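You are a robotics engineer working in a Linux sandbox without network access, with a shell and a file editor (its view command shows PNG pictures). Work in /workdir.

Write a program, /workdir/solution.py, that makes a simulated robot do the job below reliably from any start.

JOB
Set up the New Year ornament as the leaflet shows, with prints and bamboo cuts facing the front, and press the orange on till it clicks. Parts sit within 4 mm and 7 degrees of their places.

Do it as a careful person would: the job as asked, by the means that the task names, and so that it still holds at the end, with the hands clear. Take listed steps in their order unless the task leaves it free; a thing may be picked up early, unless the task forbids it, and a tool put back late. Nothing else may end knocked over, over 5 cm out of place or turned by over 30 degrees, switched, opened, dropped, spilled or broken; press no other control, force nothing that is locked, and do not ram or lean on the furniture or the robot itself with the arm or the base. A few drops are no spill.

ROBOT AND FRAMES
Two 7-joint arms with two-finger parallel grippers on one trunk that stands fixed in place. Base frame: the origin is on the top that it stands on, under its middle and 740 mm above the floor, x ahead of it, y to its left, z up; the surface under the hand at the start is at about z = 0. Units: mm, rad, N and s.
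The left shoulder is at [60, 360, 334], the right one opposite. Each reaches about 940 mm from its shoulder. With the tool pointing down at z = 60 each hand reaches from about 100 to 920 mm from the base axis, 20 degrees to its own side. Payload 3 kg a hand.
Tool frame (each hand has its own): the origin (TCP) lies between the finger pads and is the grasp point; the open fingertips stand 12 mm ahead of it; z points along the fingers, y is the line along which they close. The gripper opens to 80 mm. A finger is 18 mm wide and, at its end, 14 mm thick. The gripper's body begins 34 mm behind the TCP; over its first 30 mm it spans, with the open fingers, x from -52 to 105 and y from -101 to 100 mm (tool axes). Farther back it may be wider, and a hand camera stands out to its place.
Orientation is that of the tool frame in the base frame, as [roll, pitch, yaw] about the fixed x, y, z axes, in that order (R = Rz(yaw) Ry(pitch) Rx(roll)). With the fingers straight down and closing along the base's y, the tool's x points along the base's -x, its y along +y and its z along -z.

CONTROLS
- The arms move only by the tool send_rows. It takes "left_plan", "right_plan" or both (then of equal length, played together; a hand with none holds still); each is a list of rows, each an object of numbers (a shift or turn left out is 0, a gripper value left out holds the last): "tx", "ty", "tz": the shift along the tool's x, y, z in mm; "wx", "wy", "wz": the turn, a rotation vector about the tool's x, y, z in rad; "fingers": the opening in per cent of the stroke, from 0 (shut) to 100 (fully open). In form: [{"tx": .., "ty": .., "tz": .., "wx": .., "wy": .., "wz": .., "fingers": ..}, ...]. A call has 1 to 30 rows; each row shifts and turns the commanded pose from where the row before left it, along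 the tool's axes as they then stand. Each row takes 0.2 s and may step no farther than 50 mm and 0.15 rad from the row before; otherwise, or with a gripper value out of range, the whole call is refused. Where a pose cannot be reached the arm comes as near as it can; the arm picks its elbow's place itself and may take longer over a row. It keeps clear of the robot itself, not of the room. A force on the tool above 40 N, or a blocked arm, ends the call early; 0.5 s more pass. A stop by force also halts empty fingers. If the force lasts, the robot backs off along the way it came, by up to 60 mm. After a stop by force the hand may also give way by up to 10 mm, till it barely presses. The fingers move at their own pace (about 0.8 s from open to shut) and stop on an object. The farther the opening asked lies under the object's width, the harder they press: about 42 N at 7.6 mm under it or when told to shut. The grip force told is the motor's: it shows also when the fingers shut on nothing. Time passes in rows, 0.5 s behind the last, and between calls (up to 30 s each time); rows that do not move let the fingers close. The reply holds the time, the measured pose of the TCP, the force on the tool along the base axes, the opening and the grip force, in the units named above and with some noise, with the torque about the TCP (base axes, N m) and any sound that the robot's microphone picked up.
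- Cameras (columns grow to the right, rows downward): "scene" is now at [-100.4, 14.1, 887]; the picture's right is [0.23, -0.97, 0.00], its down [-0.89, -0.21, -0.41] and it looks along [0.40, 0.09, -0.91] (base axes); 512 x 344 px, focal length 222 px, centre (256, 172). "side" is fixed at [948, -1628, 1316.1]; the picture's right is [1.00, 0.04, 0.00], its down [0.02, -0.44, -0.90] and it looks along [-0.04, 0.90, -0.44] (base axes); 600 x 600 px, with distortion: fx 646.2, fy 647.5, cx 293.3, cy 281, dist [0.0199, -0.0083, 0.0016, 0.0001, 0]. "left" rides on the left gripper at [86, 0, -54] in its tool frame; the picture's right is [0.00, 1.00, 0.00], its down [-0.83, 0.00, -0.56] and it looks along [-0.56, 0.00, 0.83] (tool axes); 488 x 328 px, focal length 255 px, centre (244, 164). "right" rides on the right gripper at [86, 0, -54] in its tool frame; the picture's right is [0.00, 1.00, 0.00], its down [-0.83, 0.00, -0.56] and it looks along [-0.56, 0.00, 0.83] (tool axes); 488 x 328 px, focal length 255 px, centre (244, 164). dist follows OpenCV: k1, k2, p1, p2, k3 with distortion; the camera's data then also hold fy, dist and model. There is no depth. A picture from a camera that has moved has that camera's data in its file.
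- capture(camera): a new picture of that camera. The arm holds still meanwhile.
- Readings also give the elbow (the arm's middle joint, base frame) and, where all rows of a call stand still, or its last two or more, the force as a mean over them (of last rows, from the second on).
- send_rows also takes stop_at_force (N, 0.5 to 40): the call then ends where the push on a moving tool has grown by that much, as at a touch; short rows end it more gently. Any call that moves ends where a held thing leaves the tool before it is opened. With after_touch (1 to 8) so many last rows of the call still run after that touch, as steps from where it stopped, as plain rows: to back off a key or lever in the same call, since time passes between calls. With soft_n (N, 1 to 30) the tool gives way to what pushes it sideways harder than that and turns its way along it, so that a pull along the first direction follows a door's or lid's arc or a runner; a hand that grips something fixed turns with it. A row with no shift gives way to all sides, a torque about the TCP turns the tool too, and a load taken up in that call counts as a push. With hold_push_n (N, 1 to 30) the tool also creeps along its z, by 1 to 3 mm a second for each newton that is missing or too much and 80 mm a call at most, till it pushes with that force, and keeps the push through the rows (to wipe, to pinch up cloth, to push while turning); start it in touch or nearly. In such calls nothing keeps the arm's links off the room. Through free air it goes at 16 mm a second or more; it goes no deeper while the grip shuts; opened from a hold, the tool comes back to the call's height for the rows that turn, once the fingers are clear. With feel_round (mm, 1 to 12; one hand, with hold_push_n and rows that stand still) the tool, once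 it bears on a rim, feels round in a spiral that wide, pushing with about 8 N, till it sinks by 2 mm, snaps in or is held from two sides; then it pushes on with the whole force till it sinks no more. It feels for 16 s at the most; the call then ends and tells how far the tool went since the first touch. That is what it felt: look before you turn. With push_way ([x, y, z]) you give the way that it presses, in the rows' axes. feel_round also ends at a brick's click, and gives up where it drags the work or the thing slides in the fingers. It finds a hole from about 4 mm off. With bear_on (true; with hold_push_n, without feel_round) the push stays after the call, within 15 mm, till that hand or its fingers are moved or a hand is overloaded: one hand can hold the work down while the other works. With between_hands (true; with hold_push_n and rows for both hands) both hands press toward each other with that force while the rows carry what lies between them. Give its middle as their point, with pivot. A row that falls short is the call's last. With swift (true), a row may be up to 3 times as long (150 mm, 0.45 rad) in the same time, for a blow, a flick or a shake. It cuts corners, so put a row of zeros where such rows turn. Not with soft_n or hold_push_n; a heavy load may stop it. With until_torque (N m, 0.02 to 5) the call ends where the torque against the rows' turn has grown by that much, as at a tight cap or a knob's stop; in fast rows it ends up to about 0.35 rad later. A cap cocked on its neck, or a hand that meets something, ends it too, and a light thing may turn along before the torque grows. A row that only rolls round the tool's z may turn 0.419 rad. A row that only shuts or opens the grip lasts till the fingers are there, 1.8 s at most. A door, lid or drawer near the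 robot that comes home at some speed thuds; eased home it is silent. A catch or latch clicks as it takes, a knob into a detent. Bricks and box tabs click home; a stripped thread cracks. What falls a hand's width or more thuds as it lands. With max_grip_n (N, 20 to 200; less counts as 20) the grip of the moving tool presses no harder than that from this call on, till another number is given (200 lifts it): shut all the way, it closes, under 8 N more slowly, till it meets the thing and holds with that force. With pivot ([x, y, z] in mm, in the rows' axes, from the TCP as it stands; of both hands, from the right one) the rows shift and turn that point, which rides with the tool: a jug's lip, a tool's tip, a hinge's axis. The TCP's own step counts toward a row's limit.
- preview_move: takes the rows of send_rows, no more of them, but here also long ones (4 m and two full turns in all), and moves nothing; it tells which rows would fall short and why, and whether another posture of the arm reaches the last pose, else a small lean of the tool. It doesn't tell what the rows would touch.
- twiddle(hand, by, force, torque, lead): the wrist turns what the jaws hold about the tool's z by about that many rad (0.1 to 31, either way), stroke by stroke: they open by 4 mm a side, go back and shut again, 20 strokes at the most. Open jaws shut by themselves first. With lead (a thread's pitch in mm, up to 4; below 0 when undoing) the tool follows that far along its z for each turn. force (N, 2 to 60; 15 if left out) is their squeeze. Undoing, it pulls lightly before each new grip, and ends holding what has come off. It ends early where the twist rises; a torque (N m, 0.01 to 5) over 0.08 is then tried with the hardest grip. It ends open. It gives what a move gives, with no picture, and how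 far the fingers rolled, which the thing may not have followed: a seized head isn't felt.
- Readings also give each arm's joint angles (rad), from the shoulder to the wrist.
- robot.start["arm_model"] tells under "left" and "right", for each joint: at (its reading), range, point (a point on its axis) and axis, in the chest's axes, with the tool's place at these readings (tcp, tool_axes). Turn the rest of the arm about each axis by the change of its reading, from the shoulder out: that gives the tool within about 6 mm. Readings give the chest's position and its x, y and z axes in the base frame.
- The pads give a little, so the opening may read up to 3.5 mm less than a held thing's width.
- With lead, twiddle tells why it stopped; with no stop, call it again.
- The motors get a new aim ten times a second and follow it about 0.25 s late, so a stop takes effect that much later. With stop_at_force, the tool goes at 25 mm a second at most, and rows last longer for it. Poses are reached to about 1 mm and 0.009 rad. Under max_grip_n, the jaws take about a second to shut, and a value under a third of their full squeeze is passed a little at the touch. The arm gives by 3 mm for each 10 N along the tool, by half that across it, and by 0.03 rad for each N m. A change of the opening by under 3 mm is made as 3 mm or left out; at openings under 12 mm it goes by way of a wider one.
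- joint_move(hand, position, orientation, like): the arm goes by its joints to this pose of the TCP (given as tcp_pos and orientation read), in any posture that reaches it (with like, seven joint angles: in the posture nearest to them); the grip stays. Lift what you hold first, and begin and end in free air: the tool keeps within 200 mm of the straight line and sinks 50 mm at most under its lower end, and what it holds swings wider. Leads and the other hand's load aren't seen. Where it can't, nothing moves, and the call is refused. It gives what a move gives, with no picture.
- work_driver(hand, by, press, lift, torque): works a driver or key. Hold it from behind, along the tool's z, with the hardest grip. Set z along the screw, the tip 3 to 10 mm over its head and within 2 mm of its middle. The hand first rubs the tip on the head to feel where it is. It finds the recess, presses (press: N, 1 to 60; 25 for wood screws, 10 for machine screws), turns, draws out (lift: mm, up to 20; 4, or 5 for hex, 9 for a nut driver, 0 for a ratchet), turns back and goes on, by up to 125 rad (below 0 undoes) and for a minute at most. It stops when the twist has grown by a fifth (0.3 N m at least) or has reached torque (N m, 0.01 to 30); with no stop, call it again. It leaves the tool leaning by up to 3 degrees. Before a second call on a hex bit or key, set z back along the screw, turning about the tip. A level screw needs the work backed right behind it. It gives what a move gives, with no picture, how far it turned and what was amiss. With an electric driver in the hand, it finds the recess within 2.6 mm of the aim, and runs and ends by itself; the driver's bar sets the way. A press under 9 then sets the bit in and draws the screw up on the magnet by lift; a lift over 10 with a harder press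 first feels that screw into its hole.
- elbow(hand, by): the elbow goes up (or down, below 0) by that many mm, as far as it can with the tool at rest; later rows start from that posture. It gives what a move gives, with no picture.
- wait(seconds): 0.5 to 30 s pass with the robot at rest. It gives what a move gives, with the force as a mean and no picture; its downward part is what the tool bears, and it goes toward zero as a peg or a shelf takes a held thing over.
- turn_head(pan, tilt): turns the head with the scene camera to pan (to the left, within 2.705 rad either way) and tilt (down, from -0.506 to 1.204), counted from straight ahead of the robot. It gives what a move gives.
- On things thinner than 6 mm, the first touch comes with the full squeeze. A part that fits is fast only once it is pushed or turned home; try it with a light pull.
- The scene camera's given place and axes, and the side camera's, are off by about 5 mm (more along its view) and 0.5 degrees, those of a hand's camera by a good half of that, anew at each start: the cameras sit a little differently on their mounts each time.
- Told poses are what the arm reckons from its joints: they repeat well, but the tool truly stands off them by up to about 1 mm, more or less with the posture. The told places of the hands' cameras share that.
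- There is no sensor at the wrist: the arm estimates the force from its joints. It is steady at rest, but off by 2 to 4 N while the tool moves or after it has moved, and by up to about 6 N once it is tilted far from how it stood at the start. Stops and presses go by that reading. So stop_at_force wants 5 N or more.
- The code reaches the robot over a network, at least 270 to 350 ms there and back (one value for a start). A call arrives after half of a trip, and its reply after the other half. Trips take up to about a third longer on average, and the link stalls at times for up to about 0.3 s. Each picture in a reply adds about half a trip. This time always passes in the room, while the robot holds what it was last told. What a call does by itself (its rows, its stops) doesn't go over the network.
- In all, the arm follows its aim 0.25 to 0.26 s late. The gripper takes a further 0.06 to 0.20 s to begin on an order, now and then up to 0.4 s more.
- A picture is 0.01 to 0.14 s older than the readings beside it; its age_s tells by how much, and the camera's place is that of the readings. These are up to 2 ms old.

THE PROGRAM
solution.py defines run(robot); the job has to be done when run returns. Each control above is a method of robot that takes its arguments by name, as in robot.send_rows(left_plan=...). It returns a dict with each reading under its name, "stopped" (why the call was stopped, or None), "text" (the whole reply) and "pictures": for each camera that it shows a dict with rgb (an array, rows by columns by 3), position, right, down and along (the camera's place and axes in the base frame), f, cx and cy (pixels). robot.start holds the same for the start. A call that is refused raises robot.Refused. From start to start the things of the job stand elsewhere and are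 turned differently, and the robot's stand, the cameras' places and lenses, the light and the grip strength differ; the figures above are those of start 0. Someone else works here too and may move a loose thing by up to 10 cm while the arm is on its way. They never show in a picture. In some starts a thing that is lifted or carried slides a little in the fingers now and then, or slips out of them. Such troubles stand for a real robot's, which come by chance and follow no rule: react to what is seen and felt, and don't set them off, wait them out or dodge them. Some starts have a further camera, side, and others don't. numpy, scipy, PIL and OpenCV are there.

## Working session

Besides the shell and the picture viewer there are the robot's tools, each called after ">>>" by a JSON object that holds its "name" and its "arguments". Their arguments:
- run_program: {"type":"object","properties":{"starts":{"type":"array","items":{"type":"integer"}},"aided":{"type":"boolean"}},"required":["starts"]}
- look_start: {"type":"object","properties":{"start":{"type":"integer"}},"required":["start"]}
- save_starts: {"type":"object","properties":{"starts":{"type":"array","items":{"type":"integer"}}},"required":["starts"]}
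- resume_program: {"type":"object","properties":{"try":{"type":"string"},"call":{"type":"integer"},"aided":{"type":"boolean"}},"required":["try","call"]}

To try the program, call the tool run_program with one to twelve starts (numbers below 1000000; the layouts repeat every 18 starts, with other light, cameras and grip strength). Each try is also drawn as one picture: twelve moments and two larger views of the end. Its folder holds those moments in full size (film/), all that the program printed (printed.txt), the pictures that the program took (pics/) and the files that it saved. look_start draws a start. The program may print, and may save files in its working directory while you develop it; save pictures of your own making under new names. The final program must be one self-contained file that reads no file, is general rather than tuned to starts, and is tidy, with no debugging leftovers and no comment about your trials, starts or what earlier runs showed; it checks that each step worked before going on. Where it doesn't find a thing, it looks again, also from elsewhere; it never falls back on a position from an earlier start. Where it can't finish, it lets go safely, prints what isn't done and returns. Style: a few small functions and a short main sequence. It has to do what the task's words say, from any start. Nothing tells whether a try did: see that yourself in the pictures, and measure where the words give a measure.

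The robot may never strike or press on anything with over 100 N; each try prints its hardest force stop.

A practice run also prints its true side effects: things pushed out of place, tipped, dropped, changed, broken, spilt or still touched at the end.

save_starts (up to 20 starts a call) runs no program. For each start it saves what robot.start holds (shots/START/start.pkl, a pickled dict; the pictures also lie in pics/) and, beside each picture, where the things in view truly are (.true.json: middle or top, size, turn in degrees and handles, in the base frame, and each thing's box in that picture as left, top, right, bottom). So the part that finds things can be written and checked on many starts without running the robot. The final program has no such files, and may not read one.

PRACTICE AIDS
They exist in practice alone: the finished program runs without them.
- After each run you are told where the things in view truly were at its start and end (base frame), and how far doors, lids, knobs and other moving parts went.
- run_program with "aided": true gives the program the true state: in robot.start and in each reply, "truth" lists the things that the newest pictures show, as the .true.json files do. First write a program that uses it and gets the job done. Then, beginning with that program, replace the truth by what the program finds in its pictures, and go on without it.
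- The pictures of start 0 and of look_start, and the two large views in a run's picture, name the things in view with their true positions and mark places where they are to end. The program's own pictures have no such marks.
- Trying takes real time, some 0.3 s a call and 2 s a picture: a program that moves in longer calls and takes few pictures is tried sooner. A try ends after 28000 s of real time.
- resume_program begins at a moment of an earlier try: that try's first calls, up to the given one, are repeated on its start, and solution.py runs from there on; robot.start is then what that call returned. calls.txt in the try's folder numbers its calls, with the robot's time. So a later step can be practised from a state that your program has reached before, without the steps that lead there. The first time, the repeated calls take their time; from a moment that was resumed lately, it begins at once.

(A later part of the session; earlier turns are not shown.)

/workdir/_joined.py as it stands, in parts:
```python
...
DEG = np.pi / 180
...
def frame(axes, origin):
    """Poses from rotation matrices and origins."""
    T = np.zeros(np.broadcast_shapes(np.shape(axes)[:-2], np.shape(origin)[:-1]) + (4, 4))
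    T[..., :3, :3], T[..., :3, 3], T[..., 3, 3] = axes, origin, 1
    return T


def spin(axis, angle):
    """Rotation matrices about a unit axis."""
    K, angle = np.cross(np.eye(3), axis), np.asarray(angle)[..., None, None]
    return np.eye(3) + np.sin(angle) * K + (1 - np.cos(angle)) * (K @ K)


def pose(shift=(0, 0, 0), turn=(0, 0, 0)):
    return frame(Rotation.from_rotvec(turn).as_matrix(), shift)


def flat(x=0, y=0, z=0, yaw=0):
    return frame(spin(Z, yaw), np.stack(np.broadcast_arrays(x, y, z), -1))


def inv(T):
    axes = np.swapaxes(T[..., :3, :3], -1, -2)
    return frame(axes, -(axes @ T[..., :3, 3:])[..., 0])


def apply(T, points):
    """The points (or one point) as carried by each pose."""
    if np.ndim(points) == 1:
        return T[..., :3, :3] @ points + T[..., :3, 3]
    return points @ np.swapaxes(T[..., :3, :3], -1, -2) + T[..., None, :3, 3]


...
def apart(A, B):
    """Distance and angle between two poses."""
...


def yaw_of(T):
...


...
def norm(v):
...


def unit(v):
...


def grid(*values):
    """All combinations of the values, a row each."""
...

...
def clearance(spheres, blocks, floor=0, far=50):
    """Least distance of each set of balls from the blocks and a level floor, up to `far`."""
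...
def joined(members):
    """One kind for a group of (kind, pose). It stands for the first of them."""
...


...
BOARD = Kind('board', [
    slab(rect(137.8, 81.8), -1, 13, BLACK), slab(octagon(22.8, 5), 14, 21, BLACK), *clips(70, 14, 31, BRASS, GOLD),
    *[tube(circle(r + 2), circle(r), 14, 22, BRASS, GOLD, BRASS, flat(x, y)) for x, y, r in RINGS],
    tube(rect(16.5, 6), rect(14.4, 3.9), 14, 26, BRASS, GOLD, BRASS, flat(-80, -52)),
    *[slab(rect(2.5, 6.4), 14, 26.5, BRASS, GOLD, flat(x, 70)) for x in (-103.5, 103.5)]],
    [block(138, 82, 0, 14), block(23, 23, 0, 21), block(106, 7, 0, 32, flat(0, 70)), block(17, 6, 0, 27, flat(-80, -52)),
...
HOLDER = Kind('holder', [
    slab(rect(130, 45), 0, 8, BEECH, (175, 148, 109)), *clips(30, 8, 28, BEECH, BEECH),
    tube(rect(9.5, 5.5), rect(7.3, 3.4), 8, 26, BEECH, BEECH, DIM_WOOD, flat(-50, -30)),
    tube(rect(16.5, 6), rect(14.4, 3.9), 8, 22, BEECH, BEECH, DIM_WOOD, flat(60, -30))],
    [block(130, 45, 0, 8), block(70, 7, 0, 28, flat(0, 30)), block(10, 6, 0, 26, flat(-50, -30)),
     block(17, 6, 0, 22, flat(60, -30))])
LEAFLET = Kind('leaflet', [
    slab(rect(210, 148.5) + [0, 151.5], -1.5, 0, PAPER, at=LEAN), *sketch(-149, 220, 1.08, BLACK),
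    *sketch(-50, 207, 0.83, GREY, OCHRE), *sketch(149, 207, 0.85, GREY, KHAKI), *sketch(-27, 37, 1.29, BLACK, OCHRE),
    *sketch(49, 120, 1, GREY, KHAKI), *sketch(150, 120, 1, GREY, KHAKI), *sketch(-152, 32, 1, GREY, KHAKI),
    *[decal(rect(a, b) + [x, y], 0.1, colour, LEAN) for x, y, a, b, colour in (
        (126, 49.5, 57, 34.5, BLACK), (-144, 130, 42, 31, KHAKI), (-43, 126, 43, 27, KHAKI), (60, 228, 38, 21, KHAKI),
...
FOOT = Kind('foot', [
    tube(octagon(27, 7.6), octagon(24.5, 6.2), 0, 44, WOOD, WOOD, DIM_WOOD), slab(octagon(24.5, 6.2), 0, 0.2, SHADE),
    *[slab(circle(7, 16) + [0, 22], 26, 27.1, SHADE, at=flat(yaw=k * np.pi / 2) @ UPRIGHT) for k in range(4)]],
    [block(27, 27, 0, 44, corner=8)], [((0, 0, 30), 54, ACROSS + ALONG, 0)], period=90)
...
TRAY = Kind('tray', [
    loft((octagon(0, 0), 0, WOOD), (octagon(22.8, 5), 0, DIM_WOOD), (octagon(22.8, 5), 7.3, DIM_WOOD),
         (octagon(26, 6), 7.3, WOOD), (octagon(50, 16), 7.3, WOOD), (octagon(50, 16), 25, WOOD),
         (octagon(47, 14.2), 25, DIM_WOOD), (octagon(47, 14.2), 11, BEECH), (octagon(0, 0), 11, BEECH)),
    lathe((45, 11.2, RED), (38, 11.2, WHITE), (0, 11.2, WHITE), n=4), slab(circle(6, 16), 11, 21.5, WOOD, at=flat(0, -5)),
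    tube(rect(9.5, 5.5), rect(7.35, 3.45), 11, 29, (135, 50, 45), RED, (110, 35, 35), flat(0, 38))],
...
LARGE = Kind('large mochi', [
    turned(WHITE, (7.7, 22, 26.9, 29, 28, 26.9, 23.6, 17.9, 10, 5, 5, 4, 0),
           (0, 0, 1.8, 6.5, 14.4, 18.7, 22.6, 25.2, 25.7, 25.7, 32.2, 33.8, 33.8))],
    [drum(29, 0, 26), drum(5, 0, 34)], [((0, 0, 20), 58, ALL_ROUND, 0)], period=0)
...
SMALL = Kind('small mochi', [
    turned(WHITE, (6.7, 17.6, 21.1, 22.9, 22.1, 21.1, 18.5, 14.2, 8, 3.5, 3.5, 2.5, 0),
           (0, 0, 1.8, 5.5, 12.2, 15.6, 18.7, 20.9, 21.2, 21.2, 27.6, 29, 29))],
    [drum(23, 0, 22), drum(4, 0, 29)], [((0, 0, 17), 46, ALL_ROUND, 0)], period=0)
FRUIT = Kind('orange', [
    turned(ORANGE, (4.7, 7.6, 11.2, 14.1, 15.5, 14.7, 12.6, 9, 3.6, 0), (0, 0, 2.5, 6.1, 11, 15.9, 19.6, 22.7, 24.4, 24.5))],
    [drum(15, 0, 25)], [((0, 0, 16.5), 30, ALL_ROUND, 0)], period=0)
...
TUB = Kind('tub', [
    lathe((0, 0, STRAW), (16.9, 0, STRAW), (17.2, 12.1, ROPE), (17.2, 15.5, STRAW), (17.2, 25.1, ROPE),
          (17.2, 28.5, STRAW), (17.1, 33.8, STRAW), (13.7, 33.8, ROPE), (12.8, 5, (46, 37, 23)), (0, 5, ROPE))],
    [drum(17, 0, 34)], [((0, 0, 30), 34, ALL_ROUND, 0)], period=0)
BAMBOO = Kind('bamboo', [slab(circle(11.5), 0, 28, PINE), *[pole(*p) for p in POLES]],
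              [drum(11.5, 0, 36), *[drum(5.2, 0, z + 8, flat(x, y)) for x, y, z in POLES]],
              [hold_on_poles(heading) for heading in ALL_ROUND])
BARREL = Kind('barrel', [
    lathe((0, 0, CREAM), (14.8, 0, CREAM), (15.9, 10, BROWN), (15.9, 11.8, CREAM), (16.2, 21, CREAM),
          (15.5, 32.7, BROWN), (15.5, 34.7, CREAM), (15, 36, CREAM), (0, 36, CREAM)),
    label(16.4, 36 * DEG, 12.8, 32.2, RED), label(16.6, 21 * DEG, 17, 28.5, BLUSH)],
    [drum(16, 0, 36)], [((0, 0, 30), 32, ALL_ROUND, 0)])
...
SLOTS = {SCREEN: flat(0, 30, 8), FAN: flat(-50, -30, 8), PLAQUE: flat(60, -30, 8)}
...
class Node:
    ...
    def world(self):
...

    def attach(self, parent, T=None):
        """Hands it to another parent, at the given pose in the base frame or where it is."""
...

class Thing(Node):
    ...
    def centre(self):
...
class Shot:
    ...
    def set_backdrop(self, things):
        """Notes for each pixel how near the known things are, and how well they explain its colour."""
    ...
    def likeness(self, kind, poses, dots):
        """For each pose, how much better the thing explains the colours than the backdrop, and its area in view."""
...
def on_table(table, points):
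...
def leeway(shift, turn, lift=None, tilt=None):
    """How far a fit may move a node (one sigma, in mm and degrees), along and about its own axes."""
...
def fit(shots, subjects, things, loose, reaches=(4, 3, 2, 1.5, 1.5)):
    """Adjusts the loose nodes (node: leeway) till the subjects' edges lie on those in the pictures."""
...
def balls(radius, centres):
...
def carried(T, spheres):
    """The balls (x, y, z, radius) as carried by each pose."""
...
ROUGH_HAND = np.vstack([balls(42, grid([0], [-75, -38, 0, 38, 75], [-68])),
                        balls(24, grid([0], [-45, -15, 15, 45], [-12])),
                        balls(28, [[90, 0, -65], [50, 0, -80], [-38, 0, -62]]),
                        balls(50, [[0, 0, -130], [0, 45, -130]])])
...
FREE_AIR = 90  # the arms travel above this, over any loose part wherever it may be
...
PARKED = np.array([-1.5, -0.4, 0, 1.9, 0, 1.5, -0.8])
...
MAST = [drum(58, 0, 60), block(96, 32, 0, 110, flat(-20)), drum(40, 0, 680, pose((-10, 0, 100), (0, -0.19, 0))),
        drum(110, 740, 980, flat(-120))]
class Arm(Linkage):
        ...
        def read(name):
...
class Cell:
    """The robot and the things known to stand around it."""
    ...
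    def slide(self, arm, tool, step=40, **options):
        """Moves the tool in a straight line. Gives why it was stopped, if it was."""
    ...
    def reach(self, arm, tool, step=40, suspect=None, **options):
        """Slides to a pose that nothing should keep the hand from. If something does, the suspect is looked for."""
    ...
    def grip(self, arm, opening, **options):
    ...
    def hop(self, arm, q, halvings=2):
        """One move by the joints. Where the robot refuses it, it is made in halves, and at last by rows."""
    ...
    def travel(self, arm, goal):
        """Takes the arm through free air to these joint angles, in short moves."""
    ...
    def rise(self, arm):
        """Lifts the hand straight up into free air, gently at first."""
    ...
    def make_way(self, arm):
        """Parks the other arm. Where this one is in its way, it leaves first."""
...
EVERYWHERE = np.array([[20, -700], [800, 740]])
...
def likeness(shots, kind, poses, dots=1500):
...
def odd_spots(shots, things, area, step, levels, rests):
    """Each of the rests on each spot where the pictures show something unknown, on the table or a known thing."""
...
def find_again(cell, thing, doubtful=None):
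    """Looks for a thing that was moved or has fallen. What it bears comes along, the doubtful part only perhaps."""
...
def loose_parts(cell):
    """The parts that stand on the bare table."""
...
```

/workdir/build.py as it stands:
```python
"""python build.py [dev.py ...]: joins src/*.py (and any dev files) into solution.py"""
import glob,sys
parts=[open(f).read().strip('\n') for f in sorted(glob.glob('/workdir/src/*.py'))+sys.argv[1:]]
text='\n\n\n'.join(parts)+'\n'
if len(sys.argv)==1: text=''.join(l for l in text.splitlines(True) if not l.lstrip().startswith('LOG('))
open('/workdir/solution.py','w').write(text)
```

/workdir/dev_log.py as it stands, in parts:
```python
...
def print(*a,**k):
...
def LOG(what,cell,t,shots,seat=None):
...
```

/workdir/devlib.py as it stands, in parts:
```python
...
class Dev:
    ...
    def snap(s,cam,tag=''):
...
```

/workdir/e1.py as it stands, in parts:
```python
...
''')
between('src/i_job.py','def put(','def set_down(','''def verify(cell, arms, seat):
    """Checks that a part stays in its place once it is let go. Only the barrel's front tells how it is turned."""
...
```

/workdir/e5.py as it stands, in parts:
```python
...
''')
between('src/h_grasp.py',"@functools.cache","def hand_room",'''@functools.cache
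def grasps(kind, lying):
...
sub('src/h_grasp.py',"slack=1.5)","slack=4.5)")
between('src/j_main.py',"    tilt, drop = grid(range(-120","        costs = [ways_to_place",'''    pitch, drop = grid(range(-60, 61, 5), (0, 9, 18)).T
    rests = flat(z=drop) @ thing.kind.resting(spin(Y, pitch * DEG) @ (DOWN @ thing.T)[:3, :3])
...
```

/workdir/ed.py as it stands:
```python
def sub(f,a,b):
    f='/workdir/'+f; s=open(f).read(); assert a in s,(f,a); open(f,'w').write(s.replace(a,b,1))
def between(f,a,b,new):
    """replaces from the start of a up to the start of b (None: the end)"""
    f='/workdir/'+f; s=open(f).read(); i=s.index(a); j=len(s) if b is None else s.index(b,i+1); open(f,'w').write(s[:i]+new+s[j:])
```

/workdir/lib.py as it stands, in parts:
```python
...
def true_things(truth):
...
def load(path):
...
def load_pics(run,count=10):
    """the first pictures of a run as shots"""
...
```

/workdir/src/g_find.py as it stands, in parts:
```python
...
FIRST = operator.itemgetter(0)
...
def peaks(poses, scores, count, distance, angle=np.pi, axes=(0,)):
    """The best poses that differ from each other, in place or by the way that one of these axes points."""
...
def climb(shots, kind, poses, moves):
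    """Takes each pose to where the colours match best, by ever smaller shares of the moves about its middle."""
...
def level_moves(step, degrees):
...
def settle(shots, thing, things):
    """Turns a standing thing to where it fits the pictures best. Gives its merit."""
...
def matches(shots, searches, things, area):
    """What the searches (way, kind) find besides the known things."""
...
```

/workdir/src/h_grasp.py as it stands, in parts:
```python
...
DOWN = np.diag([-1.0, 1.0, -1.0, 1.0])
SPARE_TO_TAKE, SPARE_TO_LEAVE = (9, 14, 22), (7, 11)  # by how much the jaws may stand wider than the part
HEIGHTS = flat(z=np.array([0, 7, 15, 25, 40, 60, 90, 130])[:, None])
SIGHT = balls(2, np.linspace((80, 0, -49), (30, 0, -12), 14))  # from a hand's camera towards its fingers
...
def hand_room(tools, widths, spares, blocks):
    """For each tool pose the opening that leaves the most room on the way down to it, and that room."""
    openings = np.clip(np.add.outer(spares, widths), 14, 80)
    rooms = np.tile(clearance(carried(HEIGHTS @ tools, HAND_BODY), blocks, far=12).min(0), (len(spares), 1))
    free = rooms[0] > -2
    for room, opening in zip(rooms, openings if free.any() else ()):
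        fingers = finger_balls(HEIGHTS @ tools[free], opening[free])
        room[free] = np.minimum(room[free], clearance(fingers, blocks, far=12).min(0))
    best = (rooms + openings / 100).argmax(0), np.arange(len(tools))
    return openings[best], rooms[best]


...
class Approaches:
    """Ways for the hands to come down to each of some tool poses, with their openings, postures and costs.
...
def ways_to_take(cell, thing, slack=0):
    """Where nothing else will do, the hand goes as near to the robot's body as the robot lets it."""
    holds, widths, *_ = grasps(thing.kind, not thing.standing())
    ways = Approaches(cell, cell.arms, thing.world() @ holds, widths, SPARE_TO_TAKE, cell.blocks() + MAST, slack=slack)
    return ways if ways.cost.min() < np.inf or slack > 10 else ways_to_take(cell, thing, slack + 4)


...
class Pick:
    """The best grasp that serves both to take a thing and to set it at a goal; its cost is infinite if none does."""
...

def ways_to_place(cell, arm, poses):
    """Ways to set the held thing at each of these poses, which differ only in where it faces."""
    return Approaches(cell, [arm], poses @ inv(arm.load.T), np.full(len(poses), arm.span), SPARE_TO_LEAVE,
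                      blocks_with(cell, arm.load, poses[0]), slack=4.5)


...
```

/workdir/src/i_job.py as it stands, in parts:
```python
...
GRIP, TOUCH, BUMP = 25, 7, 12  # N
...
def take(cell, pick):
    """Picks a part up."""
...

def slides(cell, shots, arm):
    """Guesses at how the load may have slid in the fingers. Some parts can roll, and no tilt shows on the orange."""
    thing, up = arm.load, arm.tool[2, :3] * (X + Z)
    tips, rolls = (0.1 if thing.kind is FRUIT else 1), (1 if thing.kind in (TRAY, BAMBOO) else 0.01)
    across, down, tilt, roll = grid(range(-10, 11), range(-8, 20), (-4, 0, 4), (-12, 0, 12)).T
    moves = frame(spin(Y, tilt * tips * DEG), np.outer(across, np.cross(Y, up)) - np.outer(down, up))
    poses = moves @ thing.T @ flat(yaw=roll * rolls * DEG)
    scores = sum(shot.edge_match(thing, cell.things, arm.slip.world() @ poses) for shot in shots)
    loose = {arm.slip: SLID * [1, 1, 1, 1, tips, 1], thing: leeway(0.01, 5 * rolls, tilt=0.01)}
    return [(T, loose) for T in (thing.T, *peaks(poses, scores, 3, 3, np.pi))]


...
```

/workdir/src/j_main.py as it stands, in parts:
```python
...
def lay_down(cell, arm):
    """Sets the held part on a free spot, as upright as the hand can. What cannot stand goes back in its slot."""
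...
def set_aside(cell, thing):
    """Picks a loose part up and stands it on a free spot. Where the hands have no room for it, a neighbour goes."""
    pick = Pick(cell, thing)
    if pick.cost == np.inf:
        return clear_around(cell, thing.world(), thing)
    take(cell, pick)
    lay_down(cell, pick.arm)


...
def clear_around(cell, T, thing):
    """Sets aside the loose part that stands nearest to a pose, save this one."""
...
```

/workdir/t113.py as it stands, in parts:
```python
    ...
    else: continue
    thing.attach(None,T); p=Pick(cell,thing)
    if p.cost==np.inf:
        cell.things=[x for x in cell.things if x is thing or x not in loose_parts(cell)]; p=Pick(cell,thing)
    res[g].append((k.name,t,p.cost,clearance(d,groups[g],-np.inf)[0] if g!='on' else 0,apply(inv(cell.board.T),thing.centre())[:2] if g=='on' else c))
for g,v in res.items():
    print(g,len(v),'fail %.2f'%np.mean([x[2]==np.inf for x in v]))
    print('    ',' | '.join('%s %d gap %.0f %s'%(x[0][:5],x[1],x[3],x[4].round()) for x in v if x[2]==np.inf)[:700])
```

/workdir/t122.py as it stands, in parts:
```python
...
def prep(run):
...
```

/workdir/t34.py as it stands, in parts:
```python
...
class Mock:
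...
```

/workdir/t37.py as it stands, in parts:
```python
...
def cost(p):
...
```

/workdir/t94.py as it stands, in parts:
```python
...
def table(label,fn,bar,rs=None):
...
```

```bash
cd /workdir && export OMP_NUM_THREADS=1 OPENBLAS_NUM_THREADS=1 && (python t122.py "033_*" "028_start11[1-6]" > o1.txt 2>&1 & python t122.py "027_*" "028_start11[7-9]" "028_start12*" > o2.txt 2>&1; wait); cat o1.txt o2.txt | tr -s ' '
```

```text
028_start111 true 0.81 like [90. 82.] strange 3.1 0.82 1mm [89. 82.] | 0.03 689mm [0. 0.] | 0.00 813mm [0. 0.] 3s
028_start112 true 0.98 like [132. 88.] strange 6.2 0.96 1mm [131. 88.] | -0.08 603mm [-0. 0.] | 0.17 882mm [0. 0.] 4s
028_start113 true 0.95 like [175. 96.] strange 9.5 0.94 1mm [174. 97.] | 0.13 671mm [0. 0.] | 0.11 796mm [-0. 0.] 4s
028_start114 true 0.80 like [37. 61.] strange -0.2 0.80 1mm [38. 61.] | 0.13 655mm [0. 0.] | 0.03 742mm [0. 0.] 3s
028_start115 true 0.97 like [139. 94.] strange 4.6 0.97 0mm [139. 94.] | 0.00 888mm [0. 0.] | 0.57 698mm [0. 0.] 3s
028_start116 true 0.90 like [83. 87.] strange 3.4 0.90 1mm [83. 87.] | 0.64 875mm [0. 0.] | 0.13 690mm [0. 0.] 3s
033_start123 true 0.92 like [112. 84.] strange 6.4 0.94 1mm [111. 85.] | 0.00 995mm [0. 0.] | 0.02 587mm [0. 0.] 3s
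033_start124 true 0.84 like [47. 67.] strange 6.3 0.84 1mm [47. 67.] | 0.02 650mm [-0. 0.] | 0.04 859mm [0. 0.] 3s
033_start125 true 0.97 like [106. 78.] strange 0.6 0.97 0mm [107. 78.] | 0.19 736mm [0. 0.] | 0.03 881mm [-0. 0.] 3s
033_start126 true 0.77 like [94. 90.] strange 3.7 0.78 1mm [94. 90.] | 0.03 875mm [0. 0.] | 0.04 660mm [0. 0.] 3s
033_start127 true 0.75 like [35. 68.] strange 1.9 0.33 581mm [0. 0.] | 0.24 1007mm [-0. 0.] | 0.06 789mm [-0. 0.] 3s
033_start128 true 0.92 like [138. 84.] strange 6.2 0.93 1mm [139. 84.] | 0.14 811mm [0. 0.] | 0.32 715mm [-0. 0.] 4s
033_start129 true 0.87 like [94. 84.] strange 2.6 0.87 0mm [93. 84.] | 0.03 704mm [0. 0.] | 0.00 906mm [0. 0.] 3s
033_start130 true 0.94 like [131. 90.] strange 6.1 0.93 2mm [130. 91.] | 0.29 862mm [-0. 0.] | 0.02 699mm [0. 0.] 4s
033_start131 true 0.95 like [179. 98.] strange 9.6 0.95 1mm [181. 98.] | 0.22 783mm [0. 0.] | 0.14 606mm [0. 0.] 4s
033_start132 true 0.84 like [42. 61.] strange 6.2 0.84 1mm [42. 61.] | 0.05 981mm [0. 0.] | 0.29 599mm [0. 0.] 3s
033_start133 true 0.90 like [122. 94.] strange 6.1 0.90 1mm [121. 94.] | 0.00 882mm [0. 0.] | -0.32 633mm [-0. 0.] 4s
033_start134 true 0.93 like [103. 88.] strange 3.8 0.93 1mm [103. 88.] | 0.11 647mm [0. 0.] | -0.13 821mm [-1. 1.] 3s
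027_start100 true 0.82 like [75. 82.] strange 6.3 0.82 1mm [76. 82.] | 0.08 583mm [0. 0.] | 0.07 683mm [0. 0.] 3s
027_start101 true 0.83 like [78. 86.] strange 5.4 0.83 1mm [78. 86.] | 0.09 597mm [0. 0.] | 0.18 886mm [0. 0.] 3s
027_start102 true 1.02 like [197. 110.] strange 11.3 1.04 1mm [198. 110.] | 0.58 670mm [0. 0.] | -0.35 684mm [-1. 0.] 4s
027_start104 true 0.80 like [98. 78.] strange 2.0 0.79 2mm [98. 78.] | 0.49 795mm [0. 0.] | 0.07 822mm [-0. 0.] 3s
027_start105 true 0.97 like [128. 85.] strange 6.4 0.97 1mm [127. 85.] | 0.00 978mm [0. 0.] | 0.03 457mm [0. 0.] 3s
027_start107 true 0.94 like [101. 78.] strange 0.4 0.94 1mm [101. 78.] | 0.05 752mm [0. 0.] | 0.34 889mm [0. 0.] 3s
027_start108 true 0.88 like [100. 91.] strange 3.9 0.88 1mm [100. 91.] | 0.09 645mm [0. 0.] | 0.08 764mm [0. 0.] 3s
027_start93 true 0.92 like [97. 82.] strange 3.5 0.92 1mm [97. 82.] | 0.07 731mm [0. 0.] | 0.10 627mm [0. 0.] 3s
027_start94 true 0.99 like [134. 87.] strange 6.1 0.98 2mm [133. 87.] | 0.27 652mm [0. 0.] 3s
027_start95 true 0.97 like [178. 95.] strange 9.6 0.96 0mm [178. 94.] | 0.08 664mm [0. 0.] | 0.69 662mm [0. 0.] 4s
027_start96 true 0.73 like [20. 60.] strange -0.1 0.73 1mm [20. 60.] | 0.00 685mm [0. 0.] | 0.09 874mm [0. 0.] 3s
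027_start99 true 0.75 like [67. 83.] strange 6.1 0.76 1mm [67. 83.] | 0.55 678mm [0. 0.] | 0.03 603mm [0. 0.] 3s
028_start117 true 0.78 like [65. 81.] strange 6.0 0.78 1mm [64. 81.] | 0.02 603mm [-0. 0.] | 0.18 653mm [-0. 0.] 4s
028_start118 true 0.78 like [67. 85.] strange 6.2 0.79 1mm [67. 85.] | 0.40 963mm [0. 0.] | 0.21 512mm [0. 1.] 3s
028_start119 true 0.81 like [70. 83.] strange 5.4 0.81 1mm [70. 84.] | 0.22 701mm [0. 0.] 3s
028_start120 true 1.05 like [224. 110.] strange 10.8 1.05 1mm [222. 111.] | 0.10 564mm [0. 0.] | 0.00 655mm [0. 0.] 4s
028_start121 true 0.77 like [48. 79.] strange 6.4 0.77 2mm [49. 79.] | 0.68 1002mm [0. 0.] | 0.01 657mm [0. 0.] 3s
028_start122 true 0.97 like [103. 79.] strange 5.6 0.98 1mm [103. 79.] | 0.10 754mm [0. 0.] | 0.58 815mm [-0. 0.] 3s
```

```bash
cd /workdir && export OMP_NUM_THREADS=1 OPENBLAS_NUM_THREADS=1 && cat > t123.py <<'E'
from t122 import *
for run in sys.argv[1:]:
    cell,shots,things,true=prep('runs/'+run)
    for s in shots: s.set_backdrop(things)
    poses=odd_spots(shots,things,EVERYWHERE,20,[0],flat(yaw=LEAFLET.yaws)); d=norm((poses-true.T)[:,:2,3]); sc,ar=likeness(shots,LEAFLET,poses,325)/1000
    print(run,len(poses),'nearest',d.min().round(),'on table',on_table(cell.table,true.T[None,:3,3]), 'edge',(true.T[:2,3]@cell.table[:,:2].T+cell.table[:,2]).max().round())
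    k=np.flatnonzero(d<150); k=k[np.argsort(-sc[k])[:4]]; print('  near',np.c_[d[k],sc[k],ar[k]].round().tolist())
    for lim in (0,3,10,20):
        k=np.flatnonzero((d>150)&(ar>=lim)); k=k[np.argsort(-sc[k])[:3]]; print('  far',lim,np.c_[d[k],sc[k],ar[k]].round().tolist())
    P=flat(*(true.T[:2,3]+grid((-10,10),(-10,10))).T,0,yaw_of(true.T)+5*DEG); print('  coarse',(likeness(shots,LEAFLET,P,325)/1000).round().tolist())
E
python t123.py 033_start127 027_start96 028_start114 033_start132
```

```text
033_start127 3310 nearest 18.0 on table [ True] edge -2.0
  near [[18.0, -28.0, 76.0], [63.0, -30.0, 62.0], [20.0, -35.0, 71.0], [18.0, -43.0, 76.0]]
  far 0 [[567.0, 0.0, 0.0], [669.0, 0.0, 0.0], [699.0, 0.0, 0.0]]
  far 3 [[673.0, -1.0, 3.0], [905.0, -6.0, 4.0], [964.0, -6.0, 6.0]]
  far 10 [[953.0, -15.0, 12.0], [942.0, -19.0, 12.0], [987.0, -20.0, 12.0]]
  far 20 [[932.0, -39.0, 23.0], [932.0, -39.0, 20.0], [659.0, -47.0, 21.0]]
  coarse [[-8.0, -10.0, -45.0, -29.0], [75.0, 71.0, 66.0, 66.0]]
027_start96 2960 nearest 11.0 on table [False] edge 3.0
  near [[11.0, -10.0, 61.0], [68.0, -27.0, 32.0], [51.0, -29.0, 39.0], [87.0, -34.0, 23.0]]
  far 0 [[662.0, 0.0, 0.0], [662.0, 0.0, 0.0], [687.0, 0.0, 0.0]]
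  far 3 [[656.0, -1.0, 3.0], [912.0, -4.0, 3.0], [678.0, -6.0, 4.0]]
  far 10 [[940.0, -29.0, 12.0], [476.0, -30.0, 11.0], [678.0, -30.0, 13.0]]
  far 20 [[169.0, -43.0, 25.0], [169.0, -43.0, 24.0], [194.0, -47.0, 24.0]]
  coarse [[2.0, -13.0, -52.0, -31.0], [62.0, 61.0, 59.0, 57.0]]
028_start114 2680 nearest 11.0 on table [False] edge 3.0
  near [[11.0, 3.0, 61.0], [68.0, -23.0, 37.0], [22.0, -27.0, 67.0], [11.0, -29.0, 69.0]]
  far 0 [[681.0, 0.0, 0.0], [656.0, 0.0, 0.0], [656.0, 0.0, 0.0]]
  far 3 [[656.0, -2.0, 3.0], [940.0, -2.0, 3.0], [678.0, -5.0, 4.0]]
  far 10 [[678.0, -26.0, 11.0], [639.0, -27.0, 12.0], [940.0, -27.0, 11.0]]
  far 20 [[169.0, -31.0, 21.0], [169.0, -34.0, 29.0], [169.0, -43.0, 27.0]]
  coarse [[-9.0, -7.0, -41.0, -21.0], [64.0, 57.0, 60.0, 54.0]]
033_start132 3030 nearest 9.0 on table [ True] edge -37.0
  near [[9.0, 16.0, 57.0], [11.0, 11.0, 63.0], [62.0, -4.0, 26.0], [42.0, -7.0, 40.0]]
  far 0 [[681.0, 0.0, 0.0], [674.0, 0.0, 0.0], [698.0, 0.0, 0.0]]
  far 3 [[634.0, -1.0, 3.0], [674.0, -3.0, 3.0], [926.0, -4.0, 3.0]]
  far 10 [[188.0, -20.0, 22.0], [164.0, -22.0, 13.0], [188.0, -25.0, 23.0]]
  far 20 [[188.0, -20.0, 22.0], [188.0, -25.0, 23.0], [164.0, -26.0, 25.0]]
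  coarse [[19.0, 4.0, -21.0, -14.0], [62.0, 60.0, 59.0, 56.0]]
```

```bash
cd /workdir && export OMP_NUM_THREADS=1 OPENBLAS_NUM_THREADS=1 && python - <<'E'
from ed import *
between('src/g_find.py',"        poses = peaks(poses, likeness(shots, kind, poses, 60 +","def unlikelihood",'''        poses = peaks(poses, likeness(shots, kind, poses, 60 + int(kind.shape.radius)).sum(0), 10, 4 * step, 40 * DEG)
        poses, scores = climb(shots, kind, poses, level_moves(step, 15))
        in_view = likeness(shots, kind, poses)[1] > kind.shape.area / 100
        for T in peaks(poses[in_view], scores[in_view], 3, kind.shape.radius):
            match = Thing(kind, T)
            yield settle(shots, match, things + [match]), match


''')
E
cat > t124.py <<'E'
"""the whole survey's searches on logged pictures: true and best false merits"""
from lib import *
for run in sorted(sum([glob.glob('runs/'+a) for a in sys.argv[1:]],[])):
    cell,shots,lay=load_pics(run,16); true=true_things(lay); things=[]; out=[]
    def go(kind,sh):
        found=list(matches(sh,[(standing,kind)],things,EVERYWHERE))
        err=lambda m:min(norm((m.T-t.T)[:2,3])+(apart(m.T,t.T)[1]>.15)*99*(kind.name in('board','holder','leaflet','tray')) for t in true if t.name==kind.name)
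        good=[(s,m) for s,m in found if err(m)<8]; bad=max([s for s,m in found if err(m)>=8]+[0]); g=max(good,key=FIRST,default=(0,None))
        if g[0]<(.8 if kind.shape.radius>100 else .9) or bad>.45: out.append('%s %.2f/%.2f'%(kind.name,g[0],bad))
        return g[1].T if g[1] else [t for t in true if t.name==kind.name and all(norm((t.T-o.T)[:3,3])>10 for o in things)][0].T
    board=Thing(BOARD,go(BOARD,shots[:8])); things.append(board)
    fit(shots[:8],[board],things,{board: leeway(8, 3, 0.05, 0.02), **{arm.mount: leeway(4, 0.5) for arm in cell.arms}},(6,4,3,2,1.5))
    holder=Thing(HOLDER,go(joined([(HOLDER, flat()), *SLOTS.items()]),shots[:8])); things+=[holder]+[Thing(k,T,holder) for k,T in SLOTS.items()]
    things.append(Thing(LEAFLET,go(LEAFLET,shots[:8])))
    fit(shots,[board],things,{board: leeway(4, 2, 0.05, 0.02), **{arm.mount: leeway(4, 0.5) for arm in cell.arms}},(5,4,3,2,1.5))
    for kind in (TRAY, FOOT, LARGE, SMALL, FRUIT, BAMBOO, BAMBOO, BARREL, TUB, TUB): things.append(Thing(kind,go(kind,shots)))
    print(run[5:],'gain %.2f %.2f'%tuple(a.gain.max() for a in cell.arms),' | '.join(out),flush=True)
E
(timeout 570 python t122.py "033_*" "028_start11[1-6]" > o1.txt 2>&1 & timeout 570 python t122.py "027_*" "028_start11[7-9]" "028_start12*" > o2.txt 2>&1; wait); cat o1.txt o2.txt | tr -s ' ' | sed 's/like.*strange [-0-9.]* //' 
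```

```text
028_start111 true 0.81 0.82 1mm [89. 82.] 2s
028_start112 true 0.98 0.96 1mm [131. 88.] 3s
028_start113 true 0.95 0.94 1mm [174. 97.] 3s
028_start114 true 0.80 0.80 1mm [38. 61.] 2s
028_start115 true 0.97 0.97 0mm [139. 94.] 2s
028_start116 true 0.90 0.90 1mm [83. 87.] 2s
033_start123 true 0.92 0.94 1mm [111. 85.] 2s
033_start124 true 0.84 0.84 1mm [47. 67.] 2s
033_start125 true 0.97 0.97 0mm [107. 78.] 2s
033_start126 true 0.77 0.78 1mm [94. 90.] 2s
033_start127 true 0.75 0.74 2mm [35. 68.] 2s
033_start128 true 0.92 0.93 1mm [139. 84.] 3s
033_start129 true 0.87 0.87 0mm [93. 84.] 3s
033_start130 true 0.94 0.93 2mm [130. 91.] 3s
033_start131 true 0.95 0.95 1mm [181. 98.] 3s
033_start132 true 0.84 0.84 1mm [42. 61.] 2s
033_start133 true 0.90 0.90 1mm [121. 94.] 3s
033_start134 true 0.93 0.93 1mm [103. 88.] 2s
027_start100 true 0.82 0.82 1mm [76. 82.] 2s
027_start101 true 0.83 0.83 1mm [78. 86.] | 0.05 254mm [-12. 26.] 3s
027_start102 true 1.02 1.04 1mm [198. 110.] 3s
027_start104 true 0.80 0.79 2mm [98. 78.] 3s
027_start105 true 0.97 0.97 1mm [127. 85.] 2s
027_start107 true 0.94 0.94 1mm [101. 78.] 2s
027_start108 true 0.88 0.88 1mm [100. 91.] 3s
027_start93 true 0.92 0.92 1mm [97. 82.] 2s
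027_start94 true 0.99 0.98 2mm [133. 87.] 3s
027_start95 true 0.97 0.96 0mm [178. 94.] 3s
027_start96 true 0.73 0.73 1mm [20. 60.] 2s
027_start99 true 0.75 0.76 1mm [67. 83.] 2s
028_start117 true 0.78 0.78 1mm [64. 81.] 2s
028_start118 true 0.78 0.79 1mm [67. 85.] 2s
028_start119 true 0.81 0.81 1mm [70. 84.] 2s
028_start120 true 1.05 1.05 1mm [222. 111.] 3s
028_start121 true 0.77 0.77 2mm [49. 79.] 2s
028_start122 true 0.97 0.98 1mm [103. 79.] 3s
```

```bash
cd /workdir && export OMP_NUM_THREADS=1 OPENBLAS_NUM_THREADS=1 && (nohup python t124.py "033_*" "028_*" "027_*" > o1.txt 2>&1 &) ; sleep 8; python - <<'E'
from ed import *
sub('src/h_grasp.py','''    return ways if ways.cost.min() < np.inf or slack > 10 else ways_to_take(cell, thing, slack + 4)
''','''    if ways.cost.min() < np.inf or slack > 10 or any(arm.balked for arm in cell.arms):
        return ways
    return ways_to_take(cell, thing, slack + 4)
''')
sub('src/h_grasp.py','''def ways_to_place(''','''def plan_shove(cell, thing):
    """Arm, posture, and first and last tool pose for pushing a part with the fingertips to where it has more room."""
    spheres, blocks = carried(thing.T, balls(0, thing.shape.dots[:200])), cell.blocks([thing]) + MAST
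    ways = spin(Z, np.arange(0, 360, 15) * DEG) @ X
    room = np.array([clearance(carried(flat(*ways.T * far), spheres), blocks + cell.body, -np.inf, 90) for far in range(0, 70, 5)])
    ways, gains = (a[(room.min(0) > np.minimum(room[0] - 1, 2)) & (room[-1] > room[0] + 5)] for a in (ways, room[-1]))
    k, spare, heading, pitch = grid(range(len(ways)), (13, 25), range(0, 360, 30), range(-40, 61, 10)).astype(int).T
    behind = ((thing.centre() - spheres[:, :3]) @ ways.T).max(0)[k] + spare
    tips = flat(*(thing.centre() - ways[k] * behind[:, None]).T[:2], spheres[:, 2].min() + 13, heading * DEG)
    first = tips @ frame(spin(Y, pitch * DEG), 0 * Z) @ DOWN @ flat(z=-8)
    last = flat(*ways[k].T * 70) @ first
    coming, going = (Approaches(cell, cell.arms, tools, 0 * k, [NEARLY_SHUT], in_way, slack=12)
                     for tools, in_way in ((first, blocks + thing.blocks()), (last, blocks)))
    costs = coming.cost + going.cost - gains[k] / 5
    a, best = np.unravel_index(costs.argmin(), costs.shape)
    return (cell.arms[a], coming.q[a, best], first[best], last[best]) if costs.min() < np.inf else None


def ways_to_place(''')
sub('src/h_grasp.py','HEIGHTS = flat','NEARLY_SHUT = 14\nHEIGHTS = flat')
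sub('src/h_grasp.py','widths), 14, 80)','widths), NEARLY_SHUT, 80)')
E
cat > t125.py <<'E'
from t34 import *
for run,n in(('033_start128',121),('028_start115',119)):
    shots,things,thing,D=snap(run,n)
    robot=Mock(pickle.load(open(f'shots/2/start.pkl','rb'))); cell=robot.cell=Cell(robot); cell.things=things; cell.floor=FREE_AIR
    cell.board,cell.holder,cell.leaflet=[[x for x in cell.things if x.kind is kk][0] for kk in(BOARD,HOLDER,LEAFLET)]
    if n==119: thing.T=flat(399,320); thing=[t for t in things if t.kind is TUB and t.T[2,2]<0][0]
    for a in cell.arms: cell.hop(a,PARKED)
    t0=time.time(); arm,q,a,b=plan_shove(cell,thing); print(thing.centre(),arm.side,a[:3,3],b[:3,3],'z',a[:3,2],'y',a[:3,1],clearance(carried(a,ROUGH_HAND)[None],cell.body,-np.inf),time.time()-t0)
E
python t125.py
```

```text
[ 202.62 -297.07   11.79] left [ 160.99 -251.7    20.98] [ 210.48 -301.19   20.98] z [-0.17 -0.3  -0.94] y [ 0.87 -0.5   0.  ] [1.94] 25.724042177200317
[ 158.04 -290.8    17.87] left [ 130.23 -257.52   20.75] [ 179.73 -307.02   20.75] z [-0.25 -0.43 -0.87] y [ 0.87 -0.5   0.  ] [-9.72] 34.87126302719116
```

```bash
cd /workdir && export OMP_NUM_THREADS=1 OPENBLAS_NUM_THREADS=1 && python - <<'E'
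from ed import *
between('src/h_grasp.py','def plan_shove','def ways_to_place(','''def shoves(cell, thing):
    """Ways to push a part with the fingertips to where it has more room: cost, arm, posture, first and last pose."""
    dots, blocks = apply(thing.T, thing.shape.dots[:200]), cell.blocks([thing]) + MAST
    spare, heading, pitch = grid((13, 25), range(0, 360, 30), (-40, -30, -15, 0, 30, 45, 60)).T
    tips = flat(-spare, 0, dots[:, 2].min() + 13, heading * DEG) @ frame(spin(Y, pitch * DEG), 0 * Z) @ DOWN @ flat(z=-8)
    for lane in flat(*thing.centre()[:2], 0, np.arange(0, 360, 20) * DEG):
        way = flat(*np.outer(lane[:3, 0], range(0, 75, 5)))
        room = clearance(carried(way, balls(0, dots)), blocks + cell.body, -np.inf, 90)
        if room.min() > min(room[0] - 1, 2) and room[-1] > room[0] + 5:
            along, aside, _ = apply(inv(lane), dots).T
            first = lane @ flat(along[abs(aside) < 20].min()) @ tips
            coming, going = (Approaches(cell, cell.arms, tools, 0 * spare, [NEARLY_SHUT], in_way, slack=12)
                             for tools, in_way in ((first, blocks + thing.blocks()), (way[-1] @ first, blocks)))
            for a, k in np.argwhere(coming.cost + going.cost < np.inf):
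                cost = coming.cost[a, k] + going.cost[a, k] - room[-1] / 5
                yield cost, cell.arms[a], coming.q[a, k], first[k], way[-1] @ first[k]


''')
sub('src/i_job.py','def slides(','''def shove(cell, thing, arm, q, first, last):
    """Pushes a part along the ground with the fingertips."""
    cell.make_way(arm)
    cell.travel(arm, q)
    cell.grip(arm, NEARLY_SHUT)
    LOG('shove %s %s -> %s' % (arm.side, first[:3, 3], last[:3, 3]), cell, thing, [])
    cell.reach(arm, flat(z=40) @ first, stop_at_force=BUMP)
    cell.reach(arm, first, suspect=thing, stop_at_force=BUMP)
    thing.lost = True
    cell.slide(arm, last, step=3, stop_at_force=TOUCH)
    thing.T = flat(*(arm.tool - first)[:2, 3]) @ thing.T
    cell.slide(arm, flat(*unit((first - last)[:3, 3]) * 6) @ arm.aim)
    cell.rise(arm)
    find_again(cell, thing)


def slides(''')
sub('src/j_main.py','''    """Picks a loose part up and stands it on a free spot. Where the hands have no room for it, a neighbour goes."""
    pick = Pick(cell, thing)
    if pick.cost == np.inf:
        return clear_around(cell, thing.world(), thing)
    take(cell, pick)
    lay_down(cell, pick.arm)
''','''    """Stands a loose part on a free spot. Where the hands have no room for it, it is pushed out or a neighbour goes."""
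    if (pick := Pick(cell, thing)).cost < np.inf:
        take(cell, pick)
        lay_down(cell, pick.arm)
    elif ways := list(shoves(cell, thing)):
        shove(cell, thing, *min(ways, key=FIRST)[1:])
    else:
        clear_around(cell, thing.world(), thing)
''')
E
sed -i 's/arm,q,a,b=plan_shove(cell,thing)/_,arm,q,a,b=min(shoves(cell,thing),key=FIRST)/' t125.py; python t125.py; cat o1.txt
```

```text
[ 202.62 -297.07   11.79] left [ 169.37 -264.64   20.39] [ 222.99 -309.64   20.39] z [-0.47 -0.17 -0.87] y [ 0.34 -0.94  0.  ] [11.27] 9.279224157333374
027_start100 gain 0.89 0.96 leaflet 0.79/0.00 | large mochi 1.24/0.62 | small mochi 1.36/0.63 | barrel 1.31/0.60Traceback (most recent call last):
  File "/workdir/t125.py", line 8, in <module>
    t0=time.time(); _,arm,q,a,b=min(shoves(cell,thing),key=FIRST); print(thing.centre(),arm.side,a[:3,3],b[:3,3],'z',a[:3,2],'y',a[:3,1],clearance(carried(a,ROUGH_HAND)[None],cell.body,-np.inf),time.time()-t0)
                                ~~~^^^^^^^^^^^^^^^^^^^^^^^^^^^^^^
ValueError: min() iterable argument is empty
```

```bash
cd /workdir && export OMP_NUM_THREADS=1 OPENBLAS_NUM_THREADS=1 && python - <<'E'
s=open('t113.py').read()
a=s.index("    thing.attach(None,T); p=Pick"); b=s.index("    res[g].append")
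s=s[:a]+'''    thing.attach(None,T); cell.arms[0].balked.append(PARKED); p=Pick(cell,thing); pushes=0
    for _ in range(4):
        if p.cost<np.inf: break
        ways=list(shoves(cell,thing))
        if ways:
            _,arm,q,A,B=min(ways,key=FIRST); thing.T=flat(*(B-A)[:2,3]*.7)@thing.T; pushes+=1
            if g=='on' and (abs(apply(inv(cell.board.T),thing.centre())[:2])>(138,82)).any(): thing.T=flat(*(B-A)[:2,3]*.3,-14)@thing.T
        elif len(loose_parts(cell))>1: cell.things=[x for x in cell.things if x is thing or x not in loose_parts(cell)]
        else: break
        p=Pick(cell,thing)
    PUSH[g].append(pushes>0 and p.cost<np.inf)
'''+s[b:]
s=s.replace("t0=time.time()","t0=time.time(); PUSH=collections.defaultdict(list)").replace("'fail %.2f'%np.mean([x[2]==np.inf for x in v]))","'fail %.2f'%np.mean([x[2]==np.inf for x in v]),'saved by pushes %.2f'%np.mean(PUSH[g]))")
open('t126.py','w').write(s)
E
python t126.py 1 500; cat o1.txt
```

```text
board 21 fail 0.05 saved by pushes 0.00
     large 151 gap 12 [476.  -2.]
holder 25 fail 0.00 saved by pushes 0.04
     
leaflet 22 fail 0.09 saved by pushes 0.00
     tub 90 gap 0 [624. 114.] | tub 90 gap 10 [562.  43.]
on 14 fail 0.21 saved by pushes 0.00
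     small 147 gap 0 [-51. -27.] | bambo 91 gap 0 [119.  40.] | tub 180 gap 0 [-54. -11.]
body 20 fail 0.50 saved by pushes 0.10
     tub 90 gap 17 [59. 74.] | large 0 gap 11 [117. 464.] | bambo 91 gap 4 [58. 42.] | tub 90 gap 10 [ 125. -445.] | large 151 gap 3 [ 96. 467.] | tub 90 gap 10 [134. 283.] | small 147 gap 4 [ 139. -425.] | large 151 gap 7 [ 50. 477.] | large 0 gap 21 [131. 469.] | large 0 gap 17 [118. 472.]
027_start100 gain 0.89 0.96 leaflet 0.79/0.00 | large mochi 1.24/0.62 | small mochi 1.36/0.63 | barrel 1.31/0.60
027_start101 gain 0.99 0.95 large mochi 1.32/0.52 | barrel 1.12/0.51
027_start102 gain 0.92 0.84 large mochi 1.38/0.49 | small mochi 1.36/0.48 | barrel 1.12/0.55
027_start104 gain 0.97 1.07 leaflet 0.77/0.00 | tray 0.76/0.03 | foot 0.83/0.11 | large mochi 1.17/0.49 | small mochi 1.23/0.60 | bamboo 0.82/0.01 | barrel 0.92/0.54
027_start105 gain 0.82 0.90 tray 0.84/0.08 | large mochi 1.34/0.57 | barrel 1.26/0.58
027_start107 gain 1.01 1.15 large mochi 1.38/0.61 | small mochi 1.29/0.65 | barrel 1.19/0.62
027_start108 gain 0.97 0.98 large mochi 1.33/0.72 | small mochi 1.31/0.46 | barrel 1.32/0.53
027_start93 gain 0.99 0.94 large mochi 1.29/0.56 | small mochi 1.23/0.64 | orange 1.27/0.45 | barrel 1.23/0.52
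```

```bash
cd /workdir && export OMP_NUM_THREADS=1 OPENBLAS_NUM_THREADS=1 && python mkresume.py 033_start128 121 10 | tr '\n' ';'
```

```text
0 board [421. -51.   0.];1 holder [ 477. -463.   -0.];2 screen [492. -42.  14.];3 fan [460. -47.  62.];4 plaque [ 462. -528.    8.];5 leaflet [676. -52.   0.];6 tray [422. -51.  51.];7 foot [422. -51.  14.];8 large mochi [417. -51.  62.];9 small mochi [418. -52.  87.];10 orange [418. -52. 109.];11 bamboo [429.  51.  19.];12 bamboo [ 213. -346.   12.];13 barrel [ 215. -213.    0.];14 tub [430.  51.  14.];15 tub [ 449. -148.   14.];
```

>>> {"name": "resume_program", "arguments": {"try": "033_start128", "call": 673}}

```text
start 128: the program ran to its end; ended at 1985 s after 348 calls; force stops 0; side effects: none; picture: runs/034_start128/film.png
truly, at the start (base frame, mm): lacquer board middle [421.0, -51.0, 16.0], turned -84.0 degrees; offering stand foot middle [236.0, -64.0, 22.0], turned -5.0 degrees; offering tray middle [116.0, 150.0, 15.0], turned -7.0 degrees; large mochi middle [452.0, 185.0, 17.0], turned -74.0 degrees; small mochi middle [381.0, 338.0, 15.0], turned -171.0 degrees; straw tub middle [136.0, -43.0, 17.0], turned -42.0 degrees; bamboo bundle middle [252.0, -367.0, 50.0], turned -58.0 degrees; straw tub middle [346.0, -317.0, 17.0], turned -119.0 degrees; bamboo bundle middle [350.0, -401.0, 50.0], turned -155.0 degrees; sake barrel middle [215.0, -213.0, 18.0], turned 167.0 degrees; gold screen middle [506.0, -455.0, 71.0], turned -76.0 degrees; red fan middle [436.0, -421.0, 61.0], turned -76.0 degrees; greeting plaque middle [462.0, -528.0, 41.0], turned -76.0 degrees; toy orange middle [297.0, 148.0, 12.0], turned 141.0 degrees; leaflet middle [675.0, -51.0, 133.0], turned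 -103.0 degrees; ornament holder middle [477.0, -462.0, 14.0], turned -76.0 degrees
truly, at the end (base frame, mm): lacquer board middle [421.0, -51.0, 16.0], turned -84.0 degrees; offering stand foot middle [421.0, -52.0, 36.0], turned 5.0 degrees; offering tray middle [422.0, -51.0, 65.0], turned -84.0 degrees; large mochi middle [416.0, -52.0, 79.0], turned -139.0 degrees; small mochi middle [417.0, -52.0, 102.0], turned -14.0 degrees; straw tub middle [429.0, 50.0, 31.0], turned 97.0 degrees; bamboo bundle middle [449.0, -147.0, 69.0], turned -83.0 degrees; straw tub middle [449.0, -148.0, 31.0], turned 87.0 degrees; bamboo bundle middle [429.0, 50.0, 69.0], turned -85.0 degrees; sake barrel middle [379.0, -136.0, 32.0], turned -83.0 degrees; gold screen middle [490.0, -44.0, 77.0], turned -84.0 degrees; red fan middle [460.0, -48.0, 115.0], turned -85.0 degrees; greeting plaque middle [362.0, 23.0, 47.0], turned -84.0 degrees; toy orange middle [417.0, -52.0, 121.0], turned -24.0 degrees
```

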